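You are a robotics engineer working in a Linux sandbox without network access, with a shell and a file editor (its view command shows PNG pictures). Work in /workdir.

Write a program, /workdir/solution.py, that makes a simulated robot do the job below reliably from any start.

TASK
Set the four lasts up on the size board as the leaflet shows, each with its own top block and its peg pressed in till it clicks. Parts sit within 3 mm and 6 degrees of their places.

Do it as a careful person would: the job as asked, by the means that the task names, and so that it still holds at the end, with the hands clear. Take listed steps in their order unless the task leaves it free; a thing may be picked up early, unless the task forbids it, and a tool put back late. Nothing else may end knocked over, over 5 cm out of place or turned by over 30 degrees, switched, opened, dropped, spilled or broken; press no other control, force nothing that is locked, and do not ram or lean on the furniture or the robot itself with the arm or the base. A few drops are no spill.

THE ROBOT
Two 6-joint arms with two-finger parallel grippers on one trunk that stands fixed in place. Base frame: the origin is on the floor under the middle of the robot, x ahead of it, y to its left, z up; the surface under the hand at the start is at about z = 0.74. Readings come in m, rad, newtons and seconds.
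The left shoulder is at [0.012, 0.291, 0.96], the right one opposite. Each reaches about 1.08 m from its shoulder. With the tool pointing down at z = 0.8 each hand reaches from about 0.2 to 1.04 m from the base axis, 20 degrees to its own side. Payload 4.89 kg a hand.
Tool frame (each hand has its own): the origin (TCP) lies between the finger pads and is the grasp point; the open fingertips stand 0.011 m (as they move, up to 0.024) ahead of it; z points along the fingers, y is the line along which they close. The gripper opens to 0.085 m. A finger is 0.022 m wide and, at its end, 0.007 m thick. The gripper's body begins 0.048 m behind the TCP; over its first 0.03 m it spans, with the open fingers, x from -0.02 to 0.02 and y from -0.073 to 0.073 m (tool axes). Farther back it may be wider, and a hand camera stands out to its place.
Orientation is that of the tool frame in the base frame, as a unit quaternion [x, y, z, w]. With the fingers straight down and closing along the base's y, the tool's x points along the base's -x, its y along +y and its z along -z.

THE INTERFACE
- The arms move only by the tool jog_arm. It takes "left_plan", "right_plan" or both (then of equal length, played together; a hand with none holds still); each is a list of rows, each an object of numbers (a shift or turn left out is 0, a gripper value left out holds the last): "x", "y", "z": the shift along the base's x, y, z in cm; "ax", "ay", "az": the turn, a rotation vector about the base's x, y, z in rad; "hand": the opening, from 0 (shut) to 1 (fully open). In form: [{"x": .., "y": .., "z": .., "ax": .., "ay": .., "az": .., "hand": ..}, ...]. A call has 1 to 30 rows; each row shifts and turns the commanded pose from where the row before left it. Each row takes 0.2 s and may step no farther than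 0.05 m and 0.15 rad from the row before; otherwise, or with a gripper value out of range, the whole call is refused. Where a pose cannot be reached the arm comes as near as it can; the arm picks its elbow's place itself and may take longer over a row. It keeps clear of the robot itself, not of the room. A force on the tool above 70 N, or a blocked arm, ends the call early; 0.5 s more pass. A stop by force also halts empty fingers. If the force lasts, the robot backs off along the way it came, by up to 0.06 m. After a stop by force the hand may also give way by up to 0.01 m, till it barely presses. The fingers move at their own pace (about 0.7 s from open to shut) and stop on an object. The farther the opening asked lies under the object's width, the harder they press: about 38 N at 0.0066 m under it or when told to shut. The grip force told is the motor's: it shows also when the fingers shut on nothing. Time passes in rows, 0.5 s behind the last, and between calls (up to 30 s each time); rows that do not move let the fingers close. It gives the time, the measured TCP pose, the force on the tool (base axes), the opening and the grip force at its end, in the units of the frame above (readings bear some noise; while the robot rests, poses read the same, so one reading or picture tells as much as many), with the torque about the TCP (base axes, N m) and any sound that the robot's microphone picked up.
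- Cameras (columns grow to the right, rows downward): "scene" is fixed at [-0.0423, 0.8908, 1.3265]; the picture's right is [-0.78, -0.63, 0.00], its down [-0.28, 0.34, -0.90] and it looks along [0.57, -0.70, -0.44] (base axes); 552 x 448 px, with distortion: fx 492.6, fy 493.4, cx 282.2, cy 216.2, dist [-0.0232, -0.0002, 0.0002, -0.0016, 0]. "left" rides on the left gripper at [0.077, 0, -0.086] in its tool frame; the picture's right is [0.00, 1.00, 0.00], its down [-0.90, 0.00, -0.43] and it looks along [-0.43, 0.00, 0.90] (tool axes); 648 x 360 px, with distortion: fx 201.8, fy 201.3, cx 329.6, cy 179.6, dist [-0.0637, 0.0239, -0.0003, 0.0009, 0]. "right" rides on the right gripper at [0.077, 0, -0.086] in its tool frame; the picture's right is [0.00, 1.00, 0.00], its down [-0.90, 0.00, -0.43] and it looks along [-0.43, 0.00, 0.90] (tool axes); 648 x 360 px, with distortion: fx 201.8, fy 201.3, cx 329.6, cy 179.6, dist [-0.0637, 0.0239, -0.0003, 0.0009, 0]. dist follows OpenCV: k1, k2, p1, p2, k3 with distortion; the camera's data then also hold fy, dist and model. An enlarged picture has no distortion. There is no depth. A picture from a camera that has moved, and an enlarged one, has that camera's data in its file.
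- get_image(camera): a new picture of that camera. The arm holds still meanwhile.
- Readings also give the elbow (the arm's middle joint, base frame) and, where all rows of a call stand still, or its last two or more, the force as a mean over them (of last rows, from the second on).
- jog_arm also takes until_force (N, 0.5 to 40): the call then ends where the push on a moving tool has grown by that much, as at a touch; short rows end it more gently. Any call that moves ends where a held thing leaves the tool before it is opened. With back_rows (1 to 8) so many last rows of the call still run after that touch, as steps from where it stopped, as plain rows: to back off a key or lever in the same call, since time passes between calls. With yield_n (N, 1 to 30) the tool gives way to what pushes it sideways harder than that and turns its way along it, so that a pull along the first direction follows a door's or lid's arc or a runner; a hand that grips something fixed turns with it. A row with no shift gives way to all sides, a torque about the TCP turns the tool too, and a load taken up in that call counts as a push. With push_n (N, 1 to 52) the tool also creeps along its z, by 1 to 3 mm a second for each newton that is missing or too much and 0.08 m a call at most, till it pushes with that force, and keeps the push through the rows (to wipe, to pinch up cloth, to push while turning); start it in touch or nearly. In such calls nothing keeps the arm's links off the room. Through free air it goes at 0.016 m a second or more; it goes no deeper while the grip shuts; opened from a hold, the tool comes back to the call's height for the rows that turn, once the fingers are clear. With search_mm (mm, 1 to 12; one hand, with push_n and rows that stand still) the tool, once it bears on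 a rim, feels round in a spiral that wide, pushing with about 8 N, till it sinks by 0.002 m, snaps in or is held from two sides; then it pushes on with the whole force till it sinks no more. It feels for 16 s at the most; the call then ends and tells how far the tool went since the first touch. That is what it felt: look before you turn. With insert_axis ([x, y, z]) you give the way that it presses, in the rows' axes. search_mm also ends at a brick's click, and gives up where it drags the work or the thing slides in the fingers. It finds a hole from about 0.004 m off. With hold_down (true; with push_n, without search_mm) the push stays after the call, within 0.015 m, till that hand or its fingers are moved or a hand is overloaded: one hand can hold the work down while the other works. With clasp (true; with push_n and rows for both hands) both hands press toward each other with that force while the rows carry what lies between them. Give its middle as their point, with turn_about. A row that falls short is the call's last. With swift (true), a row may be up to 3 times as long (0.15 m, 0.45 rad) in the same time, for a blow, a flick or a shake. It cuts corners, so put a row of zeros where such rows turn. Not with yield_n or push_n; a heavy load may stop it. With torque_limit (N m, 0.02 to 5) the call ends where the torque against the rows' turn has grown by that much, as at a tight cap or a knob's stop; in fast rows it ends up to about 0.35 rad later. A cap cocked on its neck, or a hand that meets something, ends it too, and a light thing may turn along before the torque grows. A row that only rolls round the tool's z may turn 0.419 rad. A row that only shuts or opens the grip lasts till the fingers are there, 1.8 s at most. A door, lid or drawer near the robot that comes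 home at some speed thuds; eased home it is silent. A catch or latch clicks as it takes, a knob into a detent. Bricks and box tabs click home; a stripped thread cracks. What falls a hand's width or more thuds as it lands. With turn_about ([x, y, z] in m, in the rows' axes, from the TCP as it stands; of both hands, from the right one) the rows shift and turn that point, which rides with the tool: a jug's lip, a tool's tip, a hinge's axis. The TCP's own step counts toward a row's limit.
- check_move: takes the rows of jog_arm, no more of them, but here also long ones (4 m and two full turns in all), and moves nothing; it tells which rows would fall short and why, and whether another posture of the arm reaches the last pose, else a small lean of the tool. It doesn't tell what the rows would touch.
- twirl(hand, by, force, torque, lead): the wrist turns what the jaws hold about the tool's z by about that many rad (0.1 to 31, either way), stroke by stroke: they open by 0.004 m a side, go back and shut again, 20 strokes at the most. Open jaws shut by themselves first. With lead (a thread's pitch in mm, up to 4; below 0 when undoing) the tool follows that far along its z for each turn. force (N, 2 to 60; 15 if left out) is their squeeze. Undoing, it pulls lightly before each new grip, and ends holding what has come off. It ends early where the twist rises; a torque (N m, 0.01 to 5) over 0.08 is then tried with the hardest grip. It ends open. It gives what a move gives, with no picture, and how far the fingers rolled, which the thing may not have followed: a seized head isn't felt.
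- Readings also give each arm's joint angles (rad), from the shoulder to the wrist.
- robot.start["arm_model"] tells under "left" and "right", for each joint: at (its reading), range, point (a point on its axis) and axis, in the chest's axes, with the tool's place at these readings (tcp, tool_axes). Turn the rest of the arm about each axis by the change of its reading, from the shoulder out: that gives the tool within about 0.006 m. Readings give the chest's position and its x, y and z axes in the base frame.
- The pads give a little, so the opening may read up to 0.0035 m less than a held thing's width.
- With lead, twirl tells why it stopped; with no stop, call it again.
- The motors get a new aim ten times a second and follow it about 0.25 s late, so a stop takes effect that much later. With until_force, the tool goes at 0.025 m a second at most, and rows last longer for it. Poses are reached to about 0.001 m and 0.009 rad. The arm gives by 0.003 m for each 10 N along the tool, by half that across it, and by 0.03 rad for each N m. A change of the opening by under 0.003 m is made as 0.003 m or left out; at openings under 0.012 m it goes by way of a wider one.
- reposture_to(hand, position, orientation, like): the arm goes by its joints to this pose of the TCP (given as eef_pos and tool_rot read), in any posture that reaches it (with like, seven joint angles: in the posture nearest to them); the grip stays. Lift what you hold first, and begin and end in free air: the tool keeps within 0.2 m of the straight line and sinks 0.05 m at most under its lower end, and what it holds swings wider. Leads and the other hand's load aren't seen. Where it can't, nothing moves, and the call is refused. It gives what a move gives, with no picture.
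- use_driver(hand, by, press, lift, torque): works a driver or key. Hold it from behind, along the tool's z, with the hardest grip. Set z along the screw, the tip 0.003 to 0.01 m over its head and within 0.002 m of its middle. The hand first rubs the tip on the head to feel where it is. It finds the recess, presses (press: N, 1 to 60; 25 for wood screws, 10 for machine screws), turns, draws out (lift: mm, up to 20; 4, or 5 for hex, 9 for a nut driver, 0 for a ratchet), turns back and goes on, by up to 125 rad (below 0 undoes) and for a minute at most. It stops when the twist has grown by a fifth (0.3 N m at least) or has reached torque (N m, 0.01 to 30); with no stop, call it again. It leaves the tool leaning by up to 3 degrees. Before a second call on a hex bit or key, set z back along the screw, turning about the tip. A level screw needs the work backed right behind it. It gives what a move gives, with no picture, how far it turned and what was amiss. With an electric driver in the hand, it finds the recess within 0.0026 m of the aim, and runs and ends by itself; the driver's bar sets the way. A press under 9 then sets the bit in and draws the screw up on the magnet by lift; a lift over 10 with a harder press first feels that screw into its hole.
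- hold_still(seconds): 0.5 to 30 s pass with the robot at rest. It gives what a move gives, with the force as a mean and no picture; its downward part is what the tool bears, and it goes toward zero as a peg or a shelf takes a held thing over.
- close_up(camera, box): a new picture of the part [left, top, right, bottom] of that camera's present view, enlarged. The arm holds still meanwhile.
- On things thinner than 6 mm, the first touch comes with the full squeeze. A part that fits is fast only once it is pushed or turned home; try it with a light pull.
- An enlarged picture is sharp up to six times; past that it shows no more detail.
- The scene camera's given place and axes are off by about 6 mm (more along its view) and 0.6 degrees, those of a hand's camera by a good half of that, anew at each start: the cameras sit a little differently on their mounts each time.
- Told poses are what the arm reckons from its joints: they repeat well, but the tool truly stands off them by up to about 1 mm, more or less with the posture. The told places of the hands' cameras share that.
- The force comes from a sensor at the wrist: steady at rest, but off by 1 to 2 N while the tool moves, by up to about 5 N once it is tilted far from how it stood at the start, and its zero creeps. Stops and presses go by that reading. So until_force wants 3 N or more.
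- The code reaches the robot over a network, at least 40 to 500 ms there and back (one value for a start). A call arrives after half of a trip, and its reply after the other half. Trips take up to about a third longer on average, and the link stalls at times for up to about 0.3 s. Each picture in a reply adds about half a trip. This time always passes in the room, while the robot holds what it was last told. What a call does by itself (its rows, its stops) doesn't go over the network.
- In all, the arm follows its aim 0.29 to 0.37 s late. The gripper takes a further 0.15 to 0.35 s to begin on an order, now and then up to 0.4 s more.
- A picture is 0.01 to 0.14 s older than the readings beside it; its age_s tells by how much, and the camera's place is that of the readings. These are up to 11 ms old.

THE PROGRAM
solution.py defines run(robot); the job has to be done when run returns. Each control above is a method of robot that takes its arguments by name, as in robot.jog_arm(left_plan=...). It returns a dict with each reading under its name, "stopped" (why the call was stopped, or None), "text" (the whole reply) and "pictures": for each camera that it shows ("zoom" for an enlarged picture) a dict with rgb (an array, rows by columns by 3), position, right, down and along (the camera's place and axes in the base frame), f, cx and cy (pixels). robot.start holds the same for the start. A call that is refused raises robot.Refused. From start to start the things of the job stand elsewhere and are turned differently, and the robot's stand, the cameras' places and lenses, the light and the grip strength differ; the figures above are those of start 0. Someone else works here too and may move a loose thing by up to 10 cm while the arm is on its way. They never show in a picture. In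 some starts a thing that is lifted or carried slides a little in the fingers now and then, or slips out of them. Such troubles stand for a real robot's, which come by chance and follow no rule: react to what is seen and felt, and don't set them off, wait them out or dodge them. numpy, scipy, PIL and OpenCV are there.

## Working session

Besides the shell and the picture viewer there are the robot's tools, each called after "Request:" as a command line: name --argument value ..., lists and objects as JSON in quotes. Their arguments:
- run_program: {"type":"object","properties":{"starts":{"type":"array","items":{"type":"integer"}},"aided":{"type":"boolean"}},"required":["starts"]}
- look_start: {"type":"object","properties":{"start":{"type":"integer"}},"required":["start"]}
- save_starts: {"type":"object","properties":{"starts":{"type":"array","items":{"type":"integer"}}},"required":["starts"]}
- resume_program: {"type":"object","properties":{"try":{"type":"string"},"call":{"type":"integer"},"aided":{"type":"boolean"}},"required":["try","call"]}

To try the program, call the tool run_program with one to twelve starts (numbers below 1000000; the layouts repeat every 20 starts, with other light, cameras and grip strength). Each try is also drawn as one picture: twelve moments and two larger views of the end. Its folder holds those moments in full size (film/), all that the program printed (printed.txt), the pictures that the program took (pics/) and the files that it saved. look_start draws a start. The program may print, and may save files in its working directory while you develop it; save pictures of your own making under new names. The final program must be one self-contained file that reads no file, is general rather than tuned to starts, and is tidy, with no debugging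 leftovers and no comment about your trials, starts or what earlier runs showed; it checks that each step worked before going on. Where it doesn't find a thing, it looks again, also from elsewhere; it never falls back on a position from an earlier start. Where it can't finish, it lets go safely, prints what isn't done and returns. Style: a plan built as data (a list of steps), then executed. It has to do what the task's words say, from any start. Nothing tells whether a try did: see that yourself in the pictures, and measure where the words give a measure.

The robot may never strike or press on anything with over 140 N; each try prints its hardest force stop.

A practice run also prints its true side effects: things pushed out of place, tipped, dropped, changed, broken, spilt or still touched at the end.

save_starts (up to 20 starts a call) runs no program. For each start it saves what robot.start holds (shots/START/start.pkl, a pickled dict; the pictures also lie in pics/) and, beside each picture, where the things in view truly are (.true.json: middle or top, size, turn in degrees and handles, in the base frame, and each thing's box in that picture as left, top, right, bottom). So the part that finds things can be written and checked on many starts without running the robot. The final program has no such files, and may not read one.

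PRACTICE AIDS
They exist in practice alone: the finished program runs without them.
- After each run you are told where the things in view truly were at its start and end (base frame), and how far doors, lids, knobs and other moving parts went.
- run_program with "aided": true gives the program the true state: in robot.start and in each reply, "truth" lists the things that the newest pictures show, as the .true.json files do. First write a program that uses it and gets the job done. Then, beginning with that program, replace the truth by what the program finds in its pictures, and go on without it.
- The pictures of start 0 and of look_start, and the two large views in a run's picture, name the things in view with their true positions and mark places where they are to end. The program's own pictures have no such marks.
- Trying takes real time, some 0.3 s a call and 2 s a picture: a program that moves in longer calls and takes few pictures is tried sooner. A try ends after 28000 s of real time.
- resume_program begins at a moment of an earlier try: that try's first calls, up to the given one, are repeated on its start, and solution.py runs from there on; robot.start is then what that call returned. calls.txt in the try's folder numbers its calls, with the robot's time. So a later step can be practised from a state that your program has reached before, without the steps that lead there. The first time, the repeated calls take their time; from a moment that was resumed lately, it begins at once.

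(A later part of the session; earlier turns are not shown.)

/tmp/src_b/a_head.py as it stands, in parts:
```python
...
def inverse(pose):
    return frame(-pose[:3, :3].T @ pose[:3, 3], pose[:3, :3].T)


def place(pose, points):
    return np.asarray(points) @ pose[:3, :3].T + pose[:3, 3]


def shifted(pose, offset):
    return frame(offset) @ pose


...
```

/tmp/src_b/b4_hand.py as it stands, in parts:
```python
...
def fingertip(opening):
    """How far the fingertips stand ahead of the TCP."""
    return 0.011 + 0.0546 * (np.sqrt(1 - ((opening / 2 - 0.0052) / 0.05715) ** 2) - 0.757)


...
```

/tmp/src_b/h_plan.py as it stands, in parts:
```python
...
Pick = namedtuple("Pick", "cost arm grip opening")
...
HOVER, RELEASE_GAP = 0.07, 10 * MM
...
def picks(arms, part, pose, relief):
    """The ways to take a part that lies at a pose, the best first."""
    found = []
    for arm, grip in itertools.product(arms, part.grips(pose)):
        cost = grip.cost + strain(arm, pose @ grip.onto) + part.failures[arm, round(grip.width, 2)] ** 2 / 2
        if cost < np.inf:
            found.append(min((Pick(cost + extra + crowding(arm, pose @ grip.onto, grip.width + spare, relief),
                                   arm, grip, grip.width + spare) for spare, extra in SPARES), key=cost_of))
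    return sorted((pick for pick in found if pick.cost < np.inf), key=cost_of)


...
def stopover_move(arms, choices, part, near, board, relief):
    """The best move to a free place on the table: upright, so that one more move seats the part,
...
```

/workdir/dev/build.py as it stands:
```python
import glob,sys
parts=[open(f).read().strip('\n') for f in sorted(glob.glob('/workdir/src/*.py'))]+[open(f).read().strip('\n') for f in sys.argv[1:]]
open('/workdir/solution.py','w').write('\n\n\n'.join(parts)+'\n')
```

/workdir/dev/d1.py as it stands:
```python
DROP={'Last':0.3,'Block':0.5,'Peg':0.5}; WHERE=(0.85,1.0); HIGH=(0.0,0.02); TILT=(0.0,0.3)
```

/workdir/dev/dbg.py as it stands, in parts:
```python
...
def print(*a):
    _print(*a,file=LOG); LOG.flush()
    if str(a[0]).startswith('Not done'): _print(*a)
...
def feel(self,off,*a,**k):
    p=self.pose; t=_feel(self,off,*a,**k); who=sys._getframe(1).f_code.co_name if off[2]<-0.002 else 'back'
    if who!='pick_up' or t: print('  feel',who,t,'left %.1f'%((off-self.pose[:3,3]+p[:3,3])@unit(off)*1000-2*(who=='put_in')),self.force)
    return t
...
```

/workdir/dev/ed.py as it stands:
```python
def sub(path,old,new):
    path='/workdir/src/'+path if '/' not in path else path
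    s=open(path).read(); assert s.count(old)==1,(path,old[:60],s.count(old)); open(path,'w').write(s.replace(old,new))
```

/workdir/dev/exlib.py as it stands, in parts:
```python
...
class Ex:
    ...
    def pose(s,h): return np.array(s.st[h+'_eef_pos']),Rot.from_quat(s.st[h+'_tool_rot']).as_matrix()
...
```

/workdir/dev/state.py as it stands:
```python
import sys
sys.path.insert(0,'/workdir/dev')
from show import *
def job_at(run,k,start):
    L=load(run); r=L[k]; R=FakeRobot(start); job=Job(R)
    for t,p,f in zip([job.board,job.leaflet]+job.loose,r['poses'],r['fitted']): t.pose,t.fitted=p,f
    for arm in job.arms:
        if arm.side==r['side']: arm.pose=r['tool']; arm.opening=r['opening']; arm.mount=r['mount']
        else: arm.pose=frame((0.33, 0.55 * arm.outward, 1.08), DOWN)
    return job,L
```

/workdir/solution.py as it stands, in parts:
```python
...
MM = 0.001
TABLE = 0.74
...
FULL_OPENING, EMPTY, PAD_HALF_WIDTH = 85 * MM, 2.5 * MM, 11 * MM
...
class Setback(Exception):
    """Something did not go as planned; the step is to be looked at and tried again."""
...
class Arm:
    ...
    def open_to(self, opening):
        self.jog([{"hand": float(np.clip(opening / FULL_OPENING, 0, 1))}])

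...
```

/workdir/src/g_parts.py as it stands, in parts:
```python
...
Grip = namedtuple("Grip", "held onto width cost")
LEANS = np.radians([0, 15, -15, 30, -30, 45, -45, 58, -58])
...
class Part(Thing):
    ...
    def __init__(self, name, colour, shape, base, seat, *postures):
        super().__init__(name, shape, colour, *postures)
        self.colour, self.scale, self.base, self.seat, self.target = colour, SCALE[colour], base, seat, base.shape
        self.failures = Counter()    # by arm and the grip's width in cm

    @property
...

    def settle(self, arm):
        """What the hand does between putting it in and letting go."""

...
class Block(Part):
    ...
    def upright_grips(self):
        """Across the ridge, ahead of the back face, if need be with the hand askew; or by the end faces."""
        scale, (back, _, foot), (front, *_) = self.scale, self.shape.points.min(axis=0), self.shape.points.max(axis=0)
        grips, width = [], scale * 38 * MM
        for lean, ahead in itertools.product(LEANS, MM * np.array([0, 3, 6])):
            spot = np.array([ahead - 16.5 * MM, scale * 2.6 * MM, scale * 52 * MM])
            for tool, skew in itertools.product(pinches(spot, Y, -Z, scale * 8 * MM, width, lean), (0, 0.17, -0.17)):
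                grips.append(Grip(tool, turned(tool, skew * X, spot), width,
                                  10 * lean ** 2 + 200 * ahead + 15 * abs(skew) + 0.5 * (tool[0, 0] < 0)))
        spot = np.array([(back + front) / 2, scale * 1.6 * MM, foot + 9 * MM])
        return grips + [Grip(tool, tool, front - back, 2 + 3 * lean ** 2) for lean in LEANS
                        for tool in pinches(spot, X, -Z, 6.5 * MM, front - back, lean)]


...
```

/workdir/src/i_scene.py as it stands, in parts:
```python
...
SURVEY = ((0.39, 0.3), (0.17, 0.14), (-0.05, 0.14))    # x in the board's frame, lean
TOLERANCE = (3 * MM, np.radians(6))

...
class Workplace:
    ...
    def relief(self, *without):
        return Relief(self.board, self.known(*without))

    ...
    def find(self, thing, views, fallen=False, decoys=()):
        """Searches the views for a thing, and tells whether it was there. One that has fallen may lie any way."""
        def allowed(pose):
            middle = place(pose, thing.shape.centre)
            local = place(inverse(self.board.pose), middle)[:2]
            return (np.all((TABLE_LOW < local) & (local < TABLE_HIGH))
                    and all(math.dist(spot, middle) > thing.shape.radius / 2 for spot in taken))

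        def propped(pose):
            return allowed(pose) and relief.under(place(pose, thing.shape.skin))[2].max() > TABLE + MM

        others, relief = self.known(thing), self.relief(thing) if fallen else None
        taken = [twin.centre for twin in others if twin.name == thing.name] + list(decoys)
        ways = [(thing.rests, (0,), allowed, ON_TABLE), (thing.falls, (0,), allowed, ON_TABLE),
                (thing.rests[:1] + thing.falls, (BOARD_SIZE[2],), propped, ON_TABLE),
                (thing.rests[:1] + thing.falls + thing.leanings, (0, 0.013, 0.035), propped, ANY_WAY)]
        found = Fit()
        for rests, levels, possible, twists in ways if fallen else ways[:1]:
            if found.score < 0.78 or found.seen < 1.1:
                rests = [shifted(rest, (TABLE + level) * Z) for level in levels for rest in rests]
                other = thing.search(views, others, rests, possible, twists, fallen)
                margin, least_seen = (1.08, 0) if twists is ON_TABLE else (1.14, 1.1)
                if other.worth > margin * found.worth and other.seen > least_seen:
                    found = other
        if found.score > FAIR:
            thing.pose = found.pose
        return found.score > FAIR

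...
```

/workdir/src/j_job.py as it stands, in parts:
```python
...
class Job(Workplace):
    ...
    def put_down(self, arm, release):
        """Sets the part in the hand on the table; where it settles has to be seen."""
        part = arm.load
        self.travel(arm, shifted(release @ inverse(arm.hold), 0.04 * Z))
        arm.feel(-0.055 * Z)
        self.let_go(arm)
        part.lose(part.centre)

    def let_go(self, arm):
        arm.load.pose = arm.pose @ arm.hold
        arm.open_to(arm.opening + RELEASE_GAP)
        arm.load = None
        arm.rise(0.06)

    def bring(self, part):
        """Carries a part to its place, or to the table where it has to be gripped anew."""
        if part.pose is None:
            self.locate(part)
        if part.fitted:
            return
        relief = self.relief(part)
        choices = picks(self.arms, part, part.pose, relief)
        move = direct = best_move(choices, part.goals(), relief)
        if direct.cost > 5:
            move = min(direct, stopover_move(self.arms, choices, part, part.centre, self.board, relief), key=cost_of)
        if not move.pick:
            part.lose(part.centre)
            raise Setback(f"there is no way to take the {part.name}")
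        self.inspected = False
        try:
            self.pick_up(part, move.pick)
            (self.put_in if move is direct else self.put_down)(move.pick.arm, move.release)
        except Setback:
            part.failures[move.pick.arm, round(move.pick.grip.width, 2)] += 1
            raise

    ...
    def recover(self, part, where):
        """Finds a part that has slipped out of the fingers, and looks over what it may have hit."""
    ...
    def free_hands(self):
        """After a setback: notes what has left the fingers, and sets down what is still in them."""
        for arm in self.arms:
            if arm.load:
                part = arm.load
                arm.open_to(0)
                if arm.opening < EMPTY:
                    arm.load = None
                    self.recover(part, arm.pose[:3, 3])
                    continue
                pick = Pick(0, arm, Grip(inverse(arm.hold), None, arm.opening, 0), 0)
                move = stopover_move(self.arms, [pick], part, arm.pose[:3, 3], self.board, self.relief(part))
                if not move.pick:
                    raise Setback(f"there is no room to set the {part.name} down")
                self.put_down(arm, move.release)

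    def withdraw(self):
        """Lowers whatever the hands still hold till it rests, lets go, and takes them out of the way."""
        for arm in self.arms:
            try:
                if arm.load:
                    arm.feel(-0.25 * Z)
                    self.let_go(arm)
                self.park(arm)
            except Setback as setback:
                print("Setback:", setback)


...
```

```bash
cd /workdir && grep -n -A22 "== blue top block right cost 5.8" runs/023_start74/dbg.txt | cut -c1-130; python3 - <<'E'
import sys; sys.path.insert(0,'dev')
from state import *
import matplotlib
E
python3 - <<'E'
import sys; sys.path.insert(0,'/workdir/dev')
from state import *
job,L=job_at('023_start74',70,74)
part=job.blocks[1]; r=L[70]; tool=shifted(r['tool'],-HOVER*Z)
loc=inverse(part.pose)@tool
print('up',part.pose[2,:3],'tool in part',loc.round(3),'open',r['opening'])
print('tip',place(loc,fingertip(0.057)*Z)*1000, 'tip z',place(tool,fingertip(0.057)*Z))
print([t for t in r['truth'] if t['name'].startswith('blue-s')], part.centre)
for p in picks(job.arms,part,part.pose,job.relief(part))[:400:1]:
    g=p.grip
    if p.cost<9 and p.arm.side=='right' and g.held[0,1]+g.held[1,1]+g.held[2,1]>0: print('%.1f w%.0f'%(p.cost,g.width*1000),(place(g.held,fingertip(g.width)*Z)*1000).round(0),g.held[:3,2].round(2))
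E
```

```text
81:== blue top block right cost 5.8 tilt 56 cam h w 57 [ 0.43 -0.05  0.76] t 591.0 call 237
82-  #70 confirm block 0.98 1.00 -0.5 -0.7 0 0 0 -0.4
83-  STOP stopped in row 1 (right hand): the held thing left the tool; the commanded pose is now the [ 0.42 -0.05  0.8 ] t 608.3
84-Setback: the fingers missed the blue top block
85-  find blue top block True [71, 72] ([0.443, -0.064, 0.759], 'up', array([ 0.07, -0.96, -0.28]))
86-  find blue top block True [73, 74] ([0.443, -0.065, 0.759], 'up', array([ 0.06, -0.96, -0.26]))
87-== blue top block left cost 6.5 tilt 60 cam h w 57 [ 0.44 -0.07  0.76] t 644.6 call 256
88-  #75 confirm block 0.82 1.00 1 0.8 0 0 0 0.6
89-Setback: the fingers missed the blue top block
90-  find blue top block True [76, 77] ([0.443, -0.064, 0.758], 'up', array([ 0.07, -0.96, -0.28]))
91-  find blue top block True [78, 79] ([0.443, -0.064, 0.759], 'up', array([ 0.07, -0.96, -0.26]))
92-== blue top block right cost 6.9 tilt 60 cam h w 57 [ 0.44 -0.06  0.76] t 721.0 call 276
93-  #80 confirm block 0.89 0.92 -0.1 1 0 0 0 1.3
94-Setback: the blue top block has to be taken another way
95-== blue top block left cost 6.9 tilt 60 cam h w 57 [ 0.44 -0.06  0.76] t 741.1 call 280
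96-  #81 confirm block 0.82 1.00 0.5 -0.4 0 0 0 -0.6
97-Setback: the fingers missed the blue top block
98-  find blue top block True [82, 83] ([0.443, -0.064, 0.758], 'up', array([ 0.06, -0.96, -0.27]))
99-  find blue top block True [84, 85] ([0.442, -0.064, 0.758], 'up', array([ 0.06, -0.98, -0.2 ]))
100-== blue top block right cost 8.0 tilt 56 cam h w 57 [ 0.44 -0.06  0.76] t 812.6 call 301
101-  #86 confirm block 0.98 1.00 -0.2 -0.8 0 0 0 -0.4
102-Setback: the fingers missed the blue top block
103-  find blue top block True [87, 88] ([0.444, -0.079, 0.759], 'up', array([ 0.06, -0.96, -0.26]))
up [ 0.0624 -0.9776 -0.2009] tool in part [[ 0.006 -1.    -0.002 -0.006]
 [-0.708 -0.005  0.706 -0.005]
 [-0.706 -0.003 -0.708  0.056]
 [ 0.     0.     0.     1.   ]] open 0.0752
tip [-6.2468  9.2349 42.0206] tip z [ 0.436  -0.0478  0.7519]
[{'name': 'blue-striped top block', 'centre': [0.427, -0.047, 0.758], 'size': [0.057, 0.049, 0.041], 'yaw': 83.0, 'tilt': 102, 'foot_top_z': [0.728, 0.788]}] [ 0.431  -0.0501  0.758 ]
5.7 w57 [-6.  1. 39.] [0.   0.98 0.2 ]
5.7 w57 [-6.  2. 37.] [ 0.    1.   -0.06]
5.7 w57 [-6.  1. 42.] [0.   0.89 0.45]
6.0 w57 [-6. 10. 41.] [ 0.    0.85 -0.53]
6.0 w57 [-6.  1. 34.] [ 0.    0.95 -0.32]
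6.7 w57 [-6. -0. 32.] [ 0.    0.83 -0.55]
6.7 w57 [-6. 12. 39.] [0.   0.98 0.2 ]
6.7 w57 [-6. 12. 37.] [ 0.    1.   -0.06]
6.7 w57 [-6. 11. 42.] [0.   0.89 0.45]
7.0 w57 [-6. 11. 34.] [ 0.    0.95 -0.32]
7.2 w57 [-6. -3. 38.] [0.   0.98 0.2 ]
7.2 w57 [-6.  7. 37.] [ 0.    1.   -0.06]
7.2 w57 [-6. -3. 37.] [ 0.    1.   -0.06]
7.2 w57 [-6. -4. 39.] [0.   0.89 0.45]
7.5 w57 [-6.  7. 36.] [ 0.    0.95 -0.32]
7.5 w57 [-6. -4. 36.] [ 0.    0.95 -0.32]
7.7 w57 [-6. 10. 32.] [ 0.    0.83 -0.55]
8.2 w57 [-6.  6. 34.] [ 0.    0.83 -0.55]
8.2 w57 [-6. -4. 34.] [ 0.    0.83 -0.55]
8.2 w57 [-6.  7. 38.] [0.   0.98 0.2 ]
8.2 w57 [-6. 17. 38.] [0.   0.98 0.2 ]
8.2 w57 [-6.  6. 39.] [0.   0.89 0.45]
8.5 w57 [-6. -5. 41.] [0.   0.75 0.66]Traceback (most recent call last):
  File "<stdin>", line 3, in <module>
ModuleNotFoundError: No module named 'matplotlib'
```

```bash
cd /workdir && for f in runs/01[7-9]*/dbg.txt runs/02[13]*/dbg.txt; do awk -v f=${f:5:11} '/^==/{if(k)print k,"|",r; k="";r=""; n=0; if($3=="top" && (($2=="white"&&$13==61)||($2=="blue"&&$13==57)||($2=="yellow"&&($13==52||$13==53))||($2=="red"&&$13==48)))k=f" "$2" c"$7" t"$9; next} k&&r==""&&(/ hold /||/Setback/){r=substr($0,1,60)} END{if(k)print k,"|",r}' $f; done; grep -h -B3 "fingers missed" runs/01[7-9]*/dbg.txt runs/02[13]*/dbg.txt | grep "^==" | cut -c1-70
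```

```text
018_start52 blue c2.2 t14 |   #43 hold 0.97/0.97 0 -0.1 -0.3 0.4 0.3 0.2 open 56.8 
018_start53 blue c3.4 t0 |   #46 hold 0.88/0.88 0.3 0.1 -0.6 -0.2 1 0.3 open 56.7 
018_start54 white c2.2 t14 |   #41 hold 0.97/0.97 0.1 0.2 -0.8 -0.5 0.3 0.2 open 60.8 
018_start58 red c3.0 t0 |   #55 hold 0.96/0.96 0.6 -0.1 0 0.2 0.6 0.3 open 48.1 
019_start60 blue c5.8 t56 |   #67 hold 0.97/0.97 0.3 -0.1 -0.4 -0.4 -0.2 -0.2 open 56.7 
019_start64 red c6.8 t43 |   #90 hold 0.81/0.81 1 -0.2 0.7 -0.3 -0.7 1 open 48.1 
021_start69 blue c8.2 t15 |   #59 hold 0.98/0.98 0.2 0.4 -0.9 0.2 0.7 0.9 open 56.8 
021_start69 blue c5.8 t56 |   #63 hold 0.96/0.96 0.5 0.4 -0.5 0.1 -0.5 0 open 56.8 
021_start69 yellow c5.6 t30 |   #76 hold 0.93/0.93 0.5 0 0.3 0.3 0.3 0 open 52.4 
021_start70 blue c9.1 t30 | Setback: the blue top block is not where it was
021_start70 blue c7.7 t45 | Setback: the blue top block is not where it was
021_start72 blue c2.2 t14 |   #72 hold 0.98/0.98 -0.2 -0.3 -1 0.3 0.2 0 open 56.7 
023_start73 blue c3.4 t0 |   #60 hold 0.94/0.94 -0.1 0 -0.8 -0.1 1 0.1 open 56.8 
023_start74 white c2.2 t14 |   #45 hold 0.98/0.98 0.2 0.1 -0.9 -0.2 0.4 0 open 60.9 
023_start74 blue c5.8 t56 | Setback: the fingers missed the blue top block
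023_start74 blue c6.5 t60 | Setback: the fingers missed the blue top block
023_start74 blue c6.9 t60 | Setback: the blue top block has to be taken another way
023_start74 blue c6.9 t60 | Setback: the fingers missed the blue top block
023_start74 blue c8.0 t56 | Setback: the fingers missed the blue top block
023_start74 blue c9.1 t44 |   #92 hold 0.95/0.95 0.1 0.2 -0.2 0 -0.2 -0.9 open 56.7 
023_start74 red c5.8 t45 |   #122 hold 0.94/0.94 0.2 0.2 -0.4 0.5 0.6 0.1 open 47.9 
023_start78 yellow c7.6 t52 |   #103 hold 0.92/0.92 1 -0.2 0.9 0.2 -1.1 0.7 open 52.4 
023_start78 red c2.0 t0 |   #114 hold 0.97/0.97 0.6 -0.1 -0.2 -0.1 0.4 0.1 open 48.0 
== yellow top block right cost 1.3 tilt 14 cam t w 33 [ 0.94 -0.43  0.
== yellow peg right cost 11.0 tilt 6 cam t w 15 [ 0.71 -0.11  0.75] t 
== yellow top block right cost 16.1 tilt 0 cam t w 40 [0.56 0.03 0.83]
== yellow top block left cost 18.8 tilt 0 cam t w 58 [0.55 0.04 0.78] 
== red last right cost 2.3 tilt 0 cam t w 22 [0.56 0.17 0.77] t 319.5 
== blue top block right cost 5.8 tilt 56 cam h w 57 [ 0.43 -0.05  0.76
== blue top block left cost 6.5 tilt 60 cam h w 57 [ 0.44 -0.07  0.76]
== blue top block left cost 6.9 tilt 60 cam h w 57 [ 0.44 -0.06  0.76]
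== blue top block right cost 8.0 tilt 56 cam h w 57 [ 0.44 -0.06  0.76
== white peg right cost 0.2 tilt 25 cam t w 6 [ 0.57 -0.31  0.76] t 14
== white peg right cost 0.7 tilt 26 cam t w 6 [ 0.57 -0.31  0.76] t 14
== white peg left cost 0.9 tilt 28 cam h w 6 [ 0.56 -0.3   0.76] t 177
== white peg right cost 2.2 tilt 25 cam t w 6 [ 0.56 -0.3   0.76] t 18
```

```bash
cd /workdir && python3 - <<'E'
import sys; sys.path.insert(0,'dev')
from ed import sub
sub('g_parts.py','''        self.failures = Counter()    # by arm and the grip's width in cm
''','''        self.failures = []    # the picks that went wrong
''')
sub('g_parts.py','''    def settle(self, arm):
        """What the hand does''','''    def misgivings(self, arm, grip):
        """What it costs that this arm, grips of this width, and those from this direction have failed before."""
        as_wide = [pick.grip for pick in self.failures if abs(pick.grip.width - grip.width) < 3 * MM]
        alike = sum(other.held[:3, 2] @ grip.held[:3, 2] > 0.98 for other in as_wide)
        return 0.4 * sum(pick.arm is arm for pick in self.failures) + 0.25 * (len(as_wide) ** 2 + alike ** 3)

    def settle(self, arm):
        """What the hand does''')
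sub('g_parts.py','2 + 3 * lean ** 2) for lean in LEANS\n','2 + 3 * lean ** 2) for lean in LEANS[:5]\n')
sub('h_plan.py','part.failures[arm, round(grip.width, 2)] ** 2 / 2','part.misgivings(arm, grip)')
sub('j_job.py','part.failures[move.pick.arm, round(move.pick.grip.width, 2)] += 1','part.failures.append(move.pick)')
sub('j_job.py','''            if arm.load:
                part = arm.load
                arm.open_to(0)
                if arm.opening < EMPTY:
                    arm.load = None
                    self.recover(part, arm.pose[:3, 3])
                    continue
                pick = Pick(0, arm, Grip(inverse(arm.hold), None, arm.opening, 0), 0)
                move = stopover_move(self.arms, [pick], part, arm.pose[:3, 3], self.board, self.relief(part))
                if not move.pick:
                    raise Setback(f"there is no room to set the {part.name} down")
                self.put_down(arm, move.release)
''','''            if not (part := arm.load):
                continue
            slipped = "left the tool" in (arm.reply["stopped"] or "")
            arm.open_to(0)
            if slipped and arm.opening > EMPTY:
                self.lower_and_let_go(arm)
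            if slipped or arm.opening < EMPTY:
                arm.load = None
                self.recover(part, arm.pose[:3, 3])
                continue
            pick = Pick(0, arm, Grip(inverse(arm.hold), None, arm.opening, 0), 0)
            move = stopover_move(self.arms, [pick], part, arm.pose[:3, 3], self.board, self.relief(part))
            if not move.pick:
                raise Setback(f"there is no room to set the {part.name} down")
            self.put_down(arm, move.release)
''')
sub('j_job.py','''                    arm.feel(-0.25 * Z)
                    self.let_go(arm)
''','''                    self.lower_and_let_go(arm)
''')
sub('j_job.py','''    def bring(self, part):''','''    def lower_and_let_go(self, arm):
        arm.feel((TABLE - arm.pose[2, 3]) * Z)
        self.let_go(arm)

    def bring(self, part):''')
E
grep -h "STOP" runs/01[7-9]*/dbg.txt runs/02[13]*/dbg.txt | grep -v "left the tool" | cut -c1-120 | head; python3 dev/build.py dev/dbg.py dev/d1.py dev/drop.py; python3 -c "import ast;ast.parse(open('solution.py').read())"; grep -n "guesses\|patches" dev/dbg.py dev/drop.py
```

```text
  STOP stopped in row 5 (right hand): the force on the tool passed its limit at 70 N (the reading [ 0.62 -0.14  0.86] t 
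  STOP stopped in row 4 (left hand): the force on the tool passed its limit at 70 N (the readings [ 0.72 -0.    0.86] t 
```

Request:
run_program --starts '[74,62,65]' --aided true

```text
start 74: the program ran to its end; ended at 1292 s after 606 calls; force stops 0; side effects: none; picture: runs/024_start74/film.png
truly, at the start (base frame, m): red-toed last middle [0.531, -0.367, 0.77], turned 3.0 degrees; red-striped top block middle [0.711, 0.532, 0.758], turned 113.0 degrees; yellow-toed last middle [0.583, 0.227, 0.773], turned 17.0 degrees; yellow-striped top block middle [0.497, -0.503, 0.759], turned 141.0 degrees; blue-toed last middle [0.507, -0.265, 0.775], turned 171.0 degrees; blue-striped top block middle [0.824, 0.408, 0.761], turned -41.0 degrees; white-toed last middle [0.542, 0.35, 0.778], turned -5.0 degrees; white-striped top block middle [0.835, -0.269, 0.762], turned -30.0 degrees; locking peg middle [0.552, 0.442, 0.746], turned -2.0 degrees; locking peg middle [0.793, -0.49, 0.746], turned 27.0 degrees; locking peg middle [0.589, -0.443, 0.778], turned -90.0 degrees; locking peg middle [0.645, 0.423, 0.78], turned -90.0 degrees; last leaflet middle [0.851, 0.007, 0.873], turned -82.0 degrees
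truly, at the end (base frame, m): red-toed last middle [0.575, 0.122, 0.78], turned 0.0 degrees; red-striped top block middle [0.569, 0.123, 0.792], turned 0.0 degrees; yellow-toed last middle [0.581, 0.036, 0.783], turned 1.0 degrees; yellow-striped top block middle [0.575, 0.037, 0.796], turned 0.0 degrees; blue-toed last middle [0.588, -0.051, 0.785], turned 1.0 degrees; blue-striped top block middle [0.582, -0.049, 0.8], turned 1.0 degrees; white-toed last middle [0.595, -0.141, 0.788], turned 0.0 degrees; white-striped top block middle [0.588, -0.14, 0.803], turned 0.0 degrees; locking peg middle [0.556, 0.124, 0.795], turned -77.0 degrees; locking peg middle [0.561, 0.038, 0.799], turned -78.0 degrees; locking peg middle [0.566, -0.049, 0.802], turned 12.0 degrees; locking peg middle [0.572, -0.138, 0.806], turned 27.0 degrees

start 62: the program ran to its end; ended at 3313 s after 867 calls; force stops 0; side effects: none; picture: runs/024_start62/film.png
truly, at the start (base frame, m): red-toed last middle [0.674, -0.278, 0.77], turned -6.0 degrees; red-striped top block middle [0.88, 0.382, 0.758], turned 3.0 degrees; yellow-toed last middle [0.475, 0.281, 0.773], turned 8.0 degrees; yellow-striped top block middle [0.694, -0.18, 0.759], turned 17.0 degrees; blue-toed last middle [0.481, -0.183, 0.775], turned 11.0 degrees; blue-striped top block middle [0.846, 0.291, 0.761], turned 95.0 degrees; white-toed last middle [0.564, 0.39, 0.778], turned 8.0 degrees; white-striped top block middle [0.729, -0.389, 0.762], turned 160.0 degrees; locking peg middle [0.71, 0.5, 0.746], turned 9.0 degrees; locking peg middle [0.559, -0.451, 0.746], turned 48.0 degrees; locking peg middle [0.589, -0.393, 0.778], turned -90.0 degrees; locking peg middle [0.645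, 0.473, 0.78], turned -90.0 degrees; last leaflet middle [0.855, -0.002, 0.873], turned -89.0 degrees
truly, at the end (base frame, m): red-toed last middle [0.576, 0.172, 0.78], turned 0.0 degrees; red-striped top block middle [0.88, 0.382, 0.758], turned 3.0 degrees; yellow-toed last middle [0.582, 0.087, 0.783], turned 0.0 degrees; yellow-striped top block middle [0.533, 0.082, 0.834], turned 1.0 degrees; blue-toed last middle [0.588, -0.002, 0.785], turned 0.0 degrees; blue-striped top block middle [0.582, -0.001, 0.8], turned 0.0 degrees; white-toed last middle [0.595, -0.092, 0.788], turned 1.0 degrees; white-striped top block middle [0.588, -0.091, 0.803], turned 1.0 degrees; locking peg middle [0.71, 0.5, 0.746], turned 9.0 degrees; locking peg middle [0.559, -0.451, 0.746], turned 48.0 degrees; locking peg middle [0.589, -0.393, 0.778], turned -90.0 degrees; locking peg middle [0.645, 0.473, 0.78], turned -90.0 degrees
Not done: set the yellow top block in its place
Not done: set the red top block in its place
Not done: set the white peg in its place
Not done: press the white peg in till it clicks
Not done: set the blue peg in its place
Not done: press the blue peg in till it clicks
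Not done: set the yellow peg in its place
Not done: press the yellow peg in till it clicks
Not done: set the red peg in its place
Not done: press the red peg in till it clicks
Not done: look the board over

start 65: the program ran to its end; ended at 1188 s after 506 calls; force stops 0; side effects: none; picture: runs/024_start65/film.png
truly, at the start (base frame, m): red-toed last middle [0.43, -0.347, 0.77], turned -92.0 degrees; red-striped top block middle [0.616, 0.572, 0.758], turned -84.0 degrees; yellow-toed last middle [0.531, 0.327, 0.773], turned -1.0 degrees; yellow-striped top block middle [0.726, -0.395, 0.759], turned -76.0 degrees; blue-toed last middle [0.556, -0.203, 0.775], turned -6.0 degrees; blue-striped top block middle [0.744, 0.348, 0.761], turned 44.0 degrees; white-toed last middle [0.468, 0.487, 0.778], turned 119.0 degrees; white-striped top block middle [0.555, -0.484, 0.762], turned -48.0 degrees; locking peg middle [0.656, 0.317, 0.746], turned -145.0 degrees; locking peg middle [0.695, -0.145, 0.746], turned -168.0 degrees; locking peg middle [0.589, -0.393, 0.778], turned -90.0 degrees; locking peg middle [0.645, 0.473, 0.78], turned -90.0 degrees; last leaflet middle [0.869, 0.053, 0.873], turned -93.0 degrees
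truly, at the end (base frame, m): red-toed last middle [0.575, 0.171, 0.78], turned 1.0 degrees; red-striped top block middle [0.569, 0.172, 0.792], turned 1.0 degrees; yellow-toed last middle [0.581, 0.086, 0.783], turned 1.0 degrees; yellow-striped top block middle [0.576, 0.087, 0.796], turned 1.0 degrees; blue-toed last middle [0.588, -0.002, 0.785], turned 0.0 degrees; blue-striped top block middle [0.581, -0.001, 0.8], turned 1.0 degrees; white-toed last middle [0.594, -0.091, 0.788], turned 0.0 degrees; white-striped top block middle [0.588, -0.09, 0.803], turned 0.0 degrees; locking peg middle [0.556, 0.173, 0.795], turned 50.0 degrees; locking peg middle [0.561, 0.088, 0.799], turned -62.0 degrees; locking peg middle [0.566, 0.0, 0.802], turned -126.0 degrees; locking peg middle [0.57, -0.089, 0.806], turned -121.0 degrees
```

```bash
cd /workdir && python3 dev/story.py 024_start62 | cut -c1-1500 | tail -2; for d in runs/024_start*; do awk '/^==/{k=$3} /feel put_in/ && k=="top"{printf "%s ", $5}' $d/dbg.txt; echo; done; grep -h "feel back" runs/024_start74/dbg.txt | cut -c1-60 | head -8
```

```text
white block: [r c0.0 t0 t w38 @233] DROP #74(0.58 -0.22 0.759 up -0.6 0 -0.8) #76(0.58 -0.22 0.759 up -0.6 0 -0.8) [r c5.9 t44 t w45 @261] down16 #82(0.47 -0.27 0.768 up 1 0 0) #84(0.47 -0.27 0.768 up 1 0 0) [r c5.7 t59 t w38 @284] !the white block has shifted too far in the fingers down17 #89(0.47 -0.26 0.757 up 0 0 1) #91(0.47 -0.26 0.757 up 0 0 1) [l c1.8 t0 t w38 @311]
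yellow block: [r c2.1 t0 h w33 @351] DROP #105(0.57 0.10 0.79 up -0.1 -1 -0.2) #107:no #105:no #109:no #112(0.56 0.04 0.791 up 0.1 0.1 1) #118:no #112(0.59 0.04 0.778 up 1 0 0) #120:no #112:no #122:no #124:no #130(0.48 0.07 0.78 up 0.1 -0.6 -0.8) #132:no #130:no !the yellow block is not to be found #134(0.53 0.08 0.828 up 0 0.9 -0.3) #136:no #134(0.57 0.10 0.791 up -0.2 -1 -0.2) #138:no #134:no #140:no #143(0.56 0.04 0.791 up 0.1 0.1 1) #149(0.53 0.11 0.794 up 1 0 0) [l c16.8 t0 t w38 @471] !the yellow block is not where it was #152:no #154:no #157(0.56 0.04 0.791 up 0.1 0.1 1) #163:no #157(0.59 0.04 0.778 up 1 0 0) #165:no #157:no #167:no #169:no #175:no !the yellow block is not to be found #177:no #179:no #182(0.56 0.04 0.791 up 0.1 0.1 1) #188:no #182(0.59 0.04 0.778 up 1 0 0) #190:no #182:no #192:no #194:no #200:no !the yellow block is not to be found #202:no #204:no #207(0.56 0.04 0.787 up 0.1 0.2 1) #213:no #207(0.59 0.04 0.778 up 1 0 0) #215:no #207:no #217:no #219:no #225:no !the yellow block is not to be found #227:no #229:no #232(0.59 0.04 0.778 up 1 0 0) #238:no #232:no #240:no #242:no #248:no !the yellow block is not to be found #250:no #252:no #255(0.56 0.04 0.791 up 0.1 0.1 1) #261:no #255(0.60 0.08 0.802 up 1 0.2 0.2) #263:no #255:no #265:no #267:no #273:no !the yellow block is not to be found #275:no #277:no #280(0.56 0.04 0.791 up 0.1 0.1 1) #286:no #280(0.59 0.04 0.778 up 1 0 0) #288:no #280:no #290:no #292:no #298:no !the yellow block is not to be found #30
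3.1 2.9 
2.8 2.8 2.4 3.0 
2.8 3.0 2.8 3.7 
  feel back True left 5.5 [ 0.6 -0.3 -2.9]
  feel back False left -0.0 [ 0.2 -0.6 -2.6]
  feel back True left 7.2 [ 0.8  0.1 -3. ]
  feel back False left 0.2 [ 0.2  0.2 -3. ]
  feel back True left 6.2 [ 1.5 -0.6 -1.4]
  feel back False left 0.3 [ 0.3 -0.8 -1.7]
  feel back True left 6.1 [ 2.  -1.5 -2. ]
  feel back False left 0.2 [-0.1 -0.1 -1.9]
```

```bash
cd /workdir && python3 dev/show.py 024_start62 105 106 107 108 plain
```

```text
(no output)
```

View /workdir/pics/a.png

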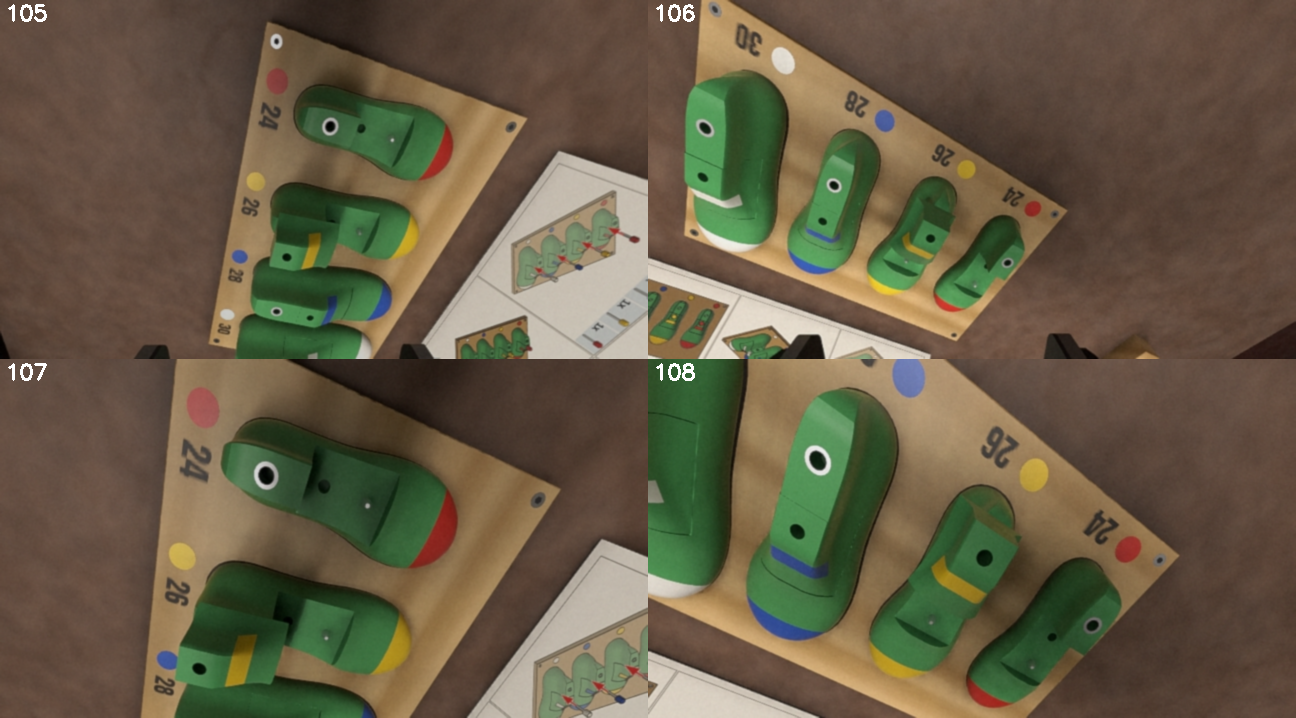

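```bash
cd /workdir && python3 - <<'E'
import sys; sys.path.insert(0,'dev')
from ed import sub
sub('i_scene.py','(0, 0.013, 0.035), propped','PERCHES, propped')
sub('i_scene.py','''TOLERANCE = (3 * MM''','''PERCHES = (0, 0.013, 0.035, 0.075)    # heights of the table, the board, and the lasts' notches and necks
TOLERANCE = (3 * MM''')
E
python3 dev/build.py; awk 'length>120{print FILENAME":"FNR": "length}' src/*.py | tr '\n' ' '; python3 - <<'E'
import ast,re,collections
s=open('/workdir/solution.py').read(); t=ast.parse(s)
names=collections.Counter(re.findall(r'[A-Za-z_]\w*',s))
d=set()
for n in ast.walk(t):
    if isinstance(n,(ast.FunctionDef,ast.ClassDef)): d.add(n.name)
    if isinstance(n,ast.Name) and isinstance(n.ctx,ast.Store): d.add(n.id)
    if isinstance(n,ast.Attribute) and isinstance(n.ctx,ast.Store): d.add(n.attr)
    if isinstance(n,ast.alias): d.add(n.asname or n.name)
print('\nunused',[x for x in d if names[x]==1])
for f in ast.walk(t):
    if isinstance(f,ast.FunctionDef):
        st={n.id for n in ast.walk(f) if isinstance(n,ast.Name) and isinstance(n.ctx,ast.Store)}|{a.arg for a in f.args.args}
        ld={n.id for n in ast.walk(f) if isinstance(n,ast.Name) and isinstance(n.ctx,ast.Load)}
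        u=st-ld-{'_','self'}
        if u: print(f.name,u)
E
awk 'length>120{print FILENAME":"FNR":"$0}' src/*.py
```

```text
src/b3_parts.py:26: 124 src/c_view.py:139: 142 src/d_fit.py:70: 121 src/d_fit.py:135: 125 src/e_arm.py:77: 122 src/f_things.py:50: 121 src/g_parts.py:137: 130 src/g_parts.py:195: 124 src/g_parts.py:216: 131 src/g_parts.py:220: 141 src/i_scene.py:29: 126 src/i_scene.py:75: 124 src/i_scene.py:80: 122 src/i_scene.py:163: 128 src/j_job.py:62: 122 src/j_job.py:63: 124 
unused ['SURE', 'wrap']
settle {'arm'}
src/b3_parts.py:26:    return [(piece, unit(np.cross(toward * X, piece[1] - piece[0])), "green") for piece in divided(ring[::-toward], 2 * MM)]
src/c_view.py:139:                    fall[rows] = np.minimum(1.5 * fall[rows], 1 - 0.6 * self.sample(self.cue(name), lines[rows])[:, 5:-1] + 0.01 * fall[rows])
src/d_fit.py:70:        weights = (1 + ((misses - jacobian @ step) / width) ** 2) ** -1.5 / (0.3 * MM) ** 2 * min(1, trust / len(misses))
src/d_fit.py:135:        return view.project(points), facing * view.f ** 2 / np.abs(view.depth(points)) ** 3 * shape.areas.sum() / len(paints)
src/e_arm.py:77:        return np.vstack([place(pose, hand_points(round(opening, 3))), *(self.wrist_corners(pose)[:, None] + WRIST_BALL)])
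src/f_things.py:50:        return np.any([points[:, 2] < TABLE - 3 * MM] + [other.shape.encloses(place(inverse(other.pose), points), 6 * MM)
src/g_parts.py:137:                ((wall - 12 * MM, scale * MM, scale * 60 * MM), Y, scale * 13 * MM, scale * 28 * MM, LEANS, 1.5 + 2 * scale ** 6),
src/g_parts.py:195:        return [self.seat @ frame((self.length - self.ENTRY) * Z, turn(spin * Z)) for spin in np.radians(range(0, 360, 20))]
src/g_parts.py:216:            ways = [(head, across, down, 6.3 * MM, width, lean, 0) for lean in np.radians([0, 20, 30, 40, 50, -20, -30, -40, -50])]
src/g_parts.py:220:                ways.append((head - 6 * MM * slant + offset * np.cross(slant, Z), Z, slant, 2.3 * MM, HEAD_LENGTH, 0, 8 + 100 * abs(offset)))
src/i_scene.py:29:        return [thing for thing in [self.board, self.leaflet] + self.loose if thing.pose is not None and thing not in without]
src/i_scene.py:75:        return [self.look_from_afar(arm, aim, 0.25 + size / 4, facing + roll, 0.2, area(aim, size, size)) for roll in rolls]
src/i_scene.py:80:        return [self.look_from_afar(arm, aim, 0.43, skew * arm.outward, lean, area(aim, 0.34, 0.6)) for aim, lean in aims]
src/i_scene.py:163:                best, part.pose, part.fitted = found.score, shifted(turned(seat, twist[2] * Z, centre), shift * (1, 1, 0)), True
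src/j_job.py:62:            slid = max((refit(shifted(turned(expected, angle * axes[:, 1], pads), axes @ (x, 0, z)), 4 * MM, 0.15, 6 * MM)
src/j_job.py:63:                        for x, z, angle in itertools.product((0, -7 * MM, 7 * MM), (0, 8 * MM), (0, -0.2, 0.2))), key=merit)
```

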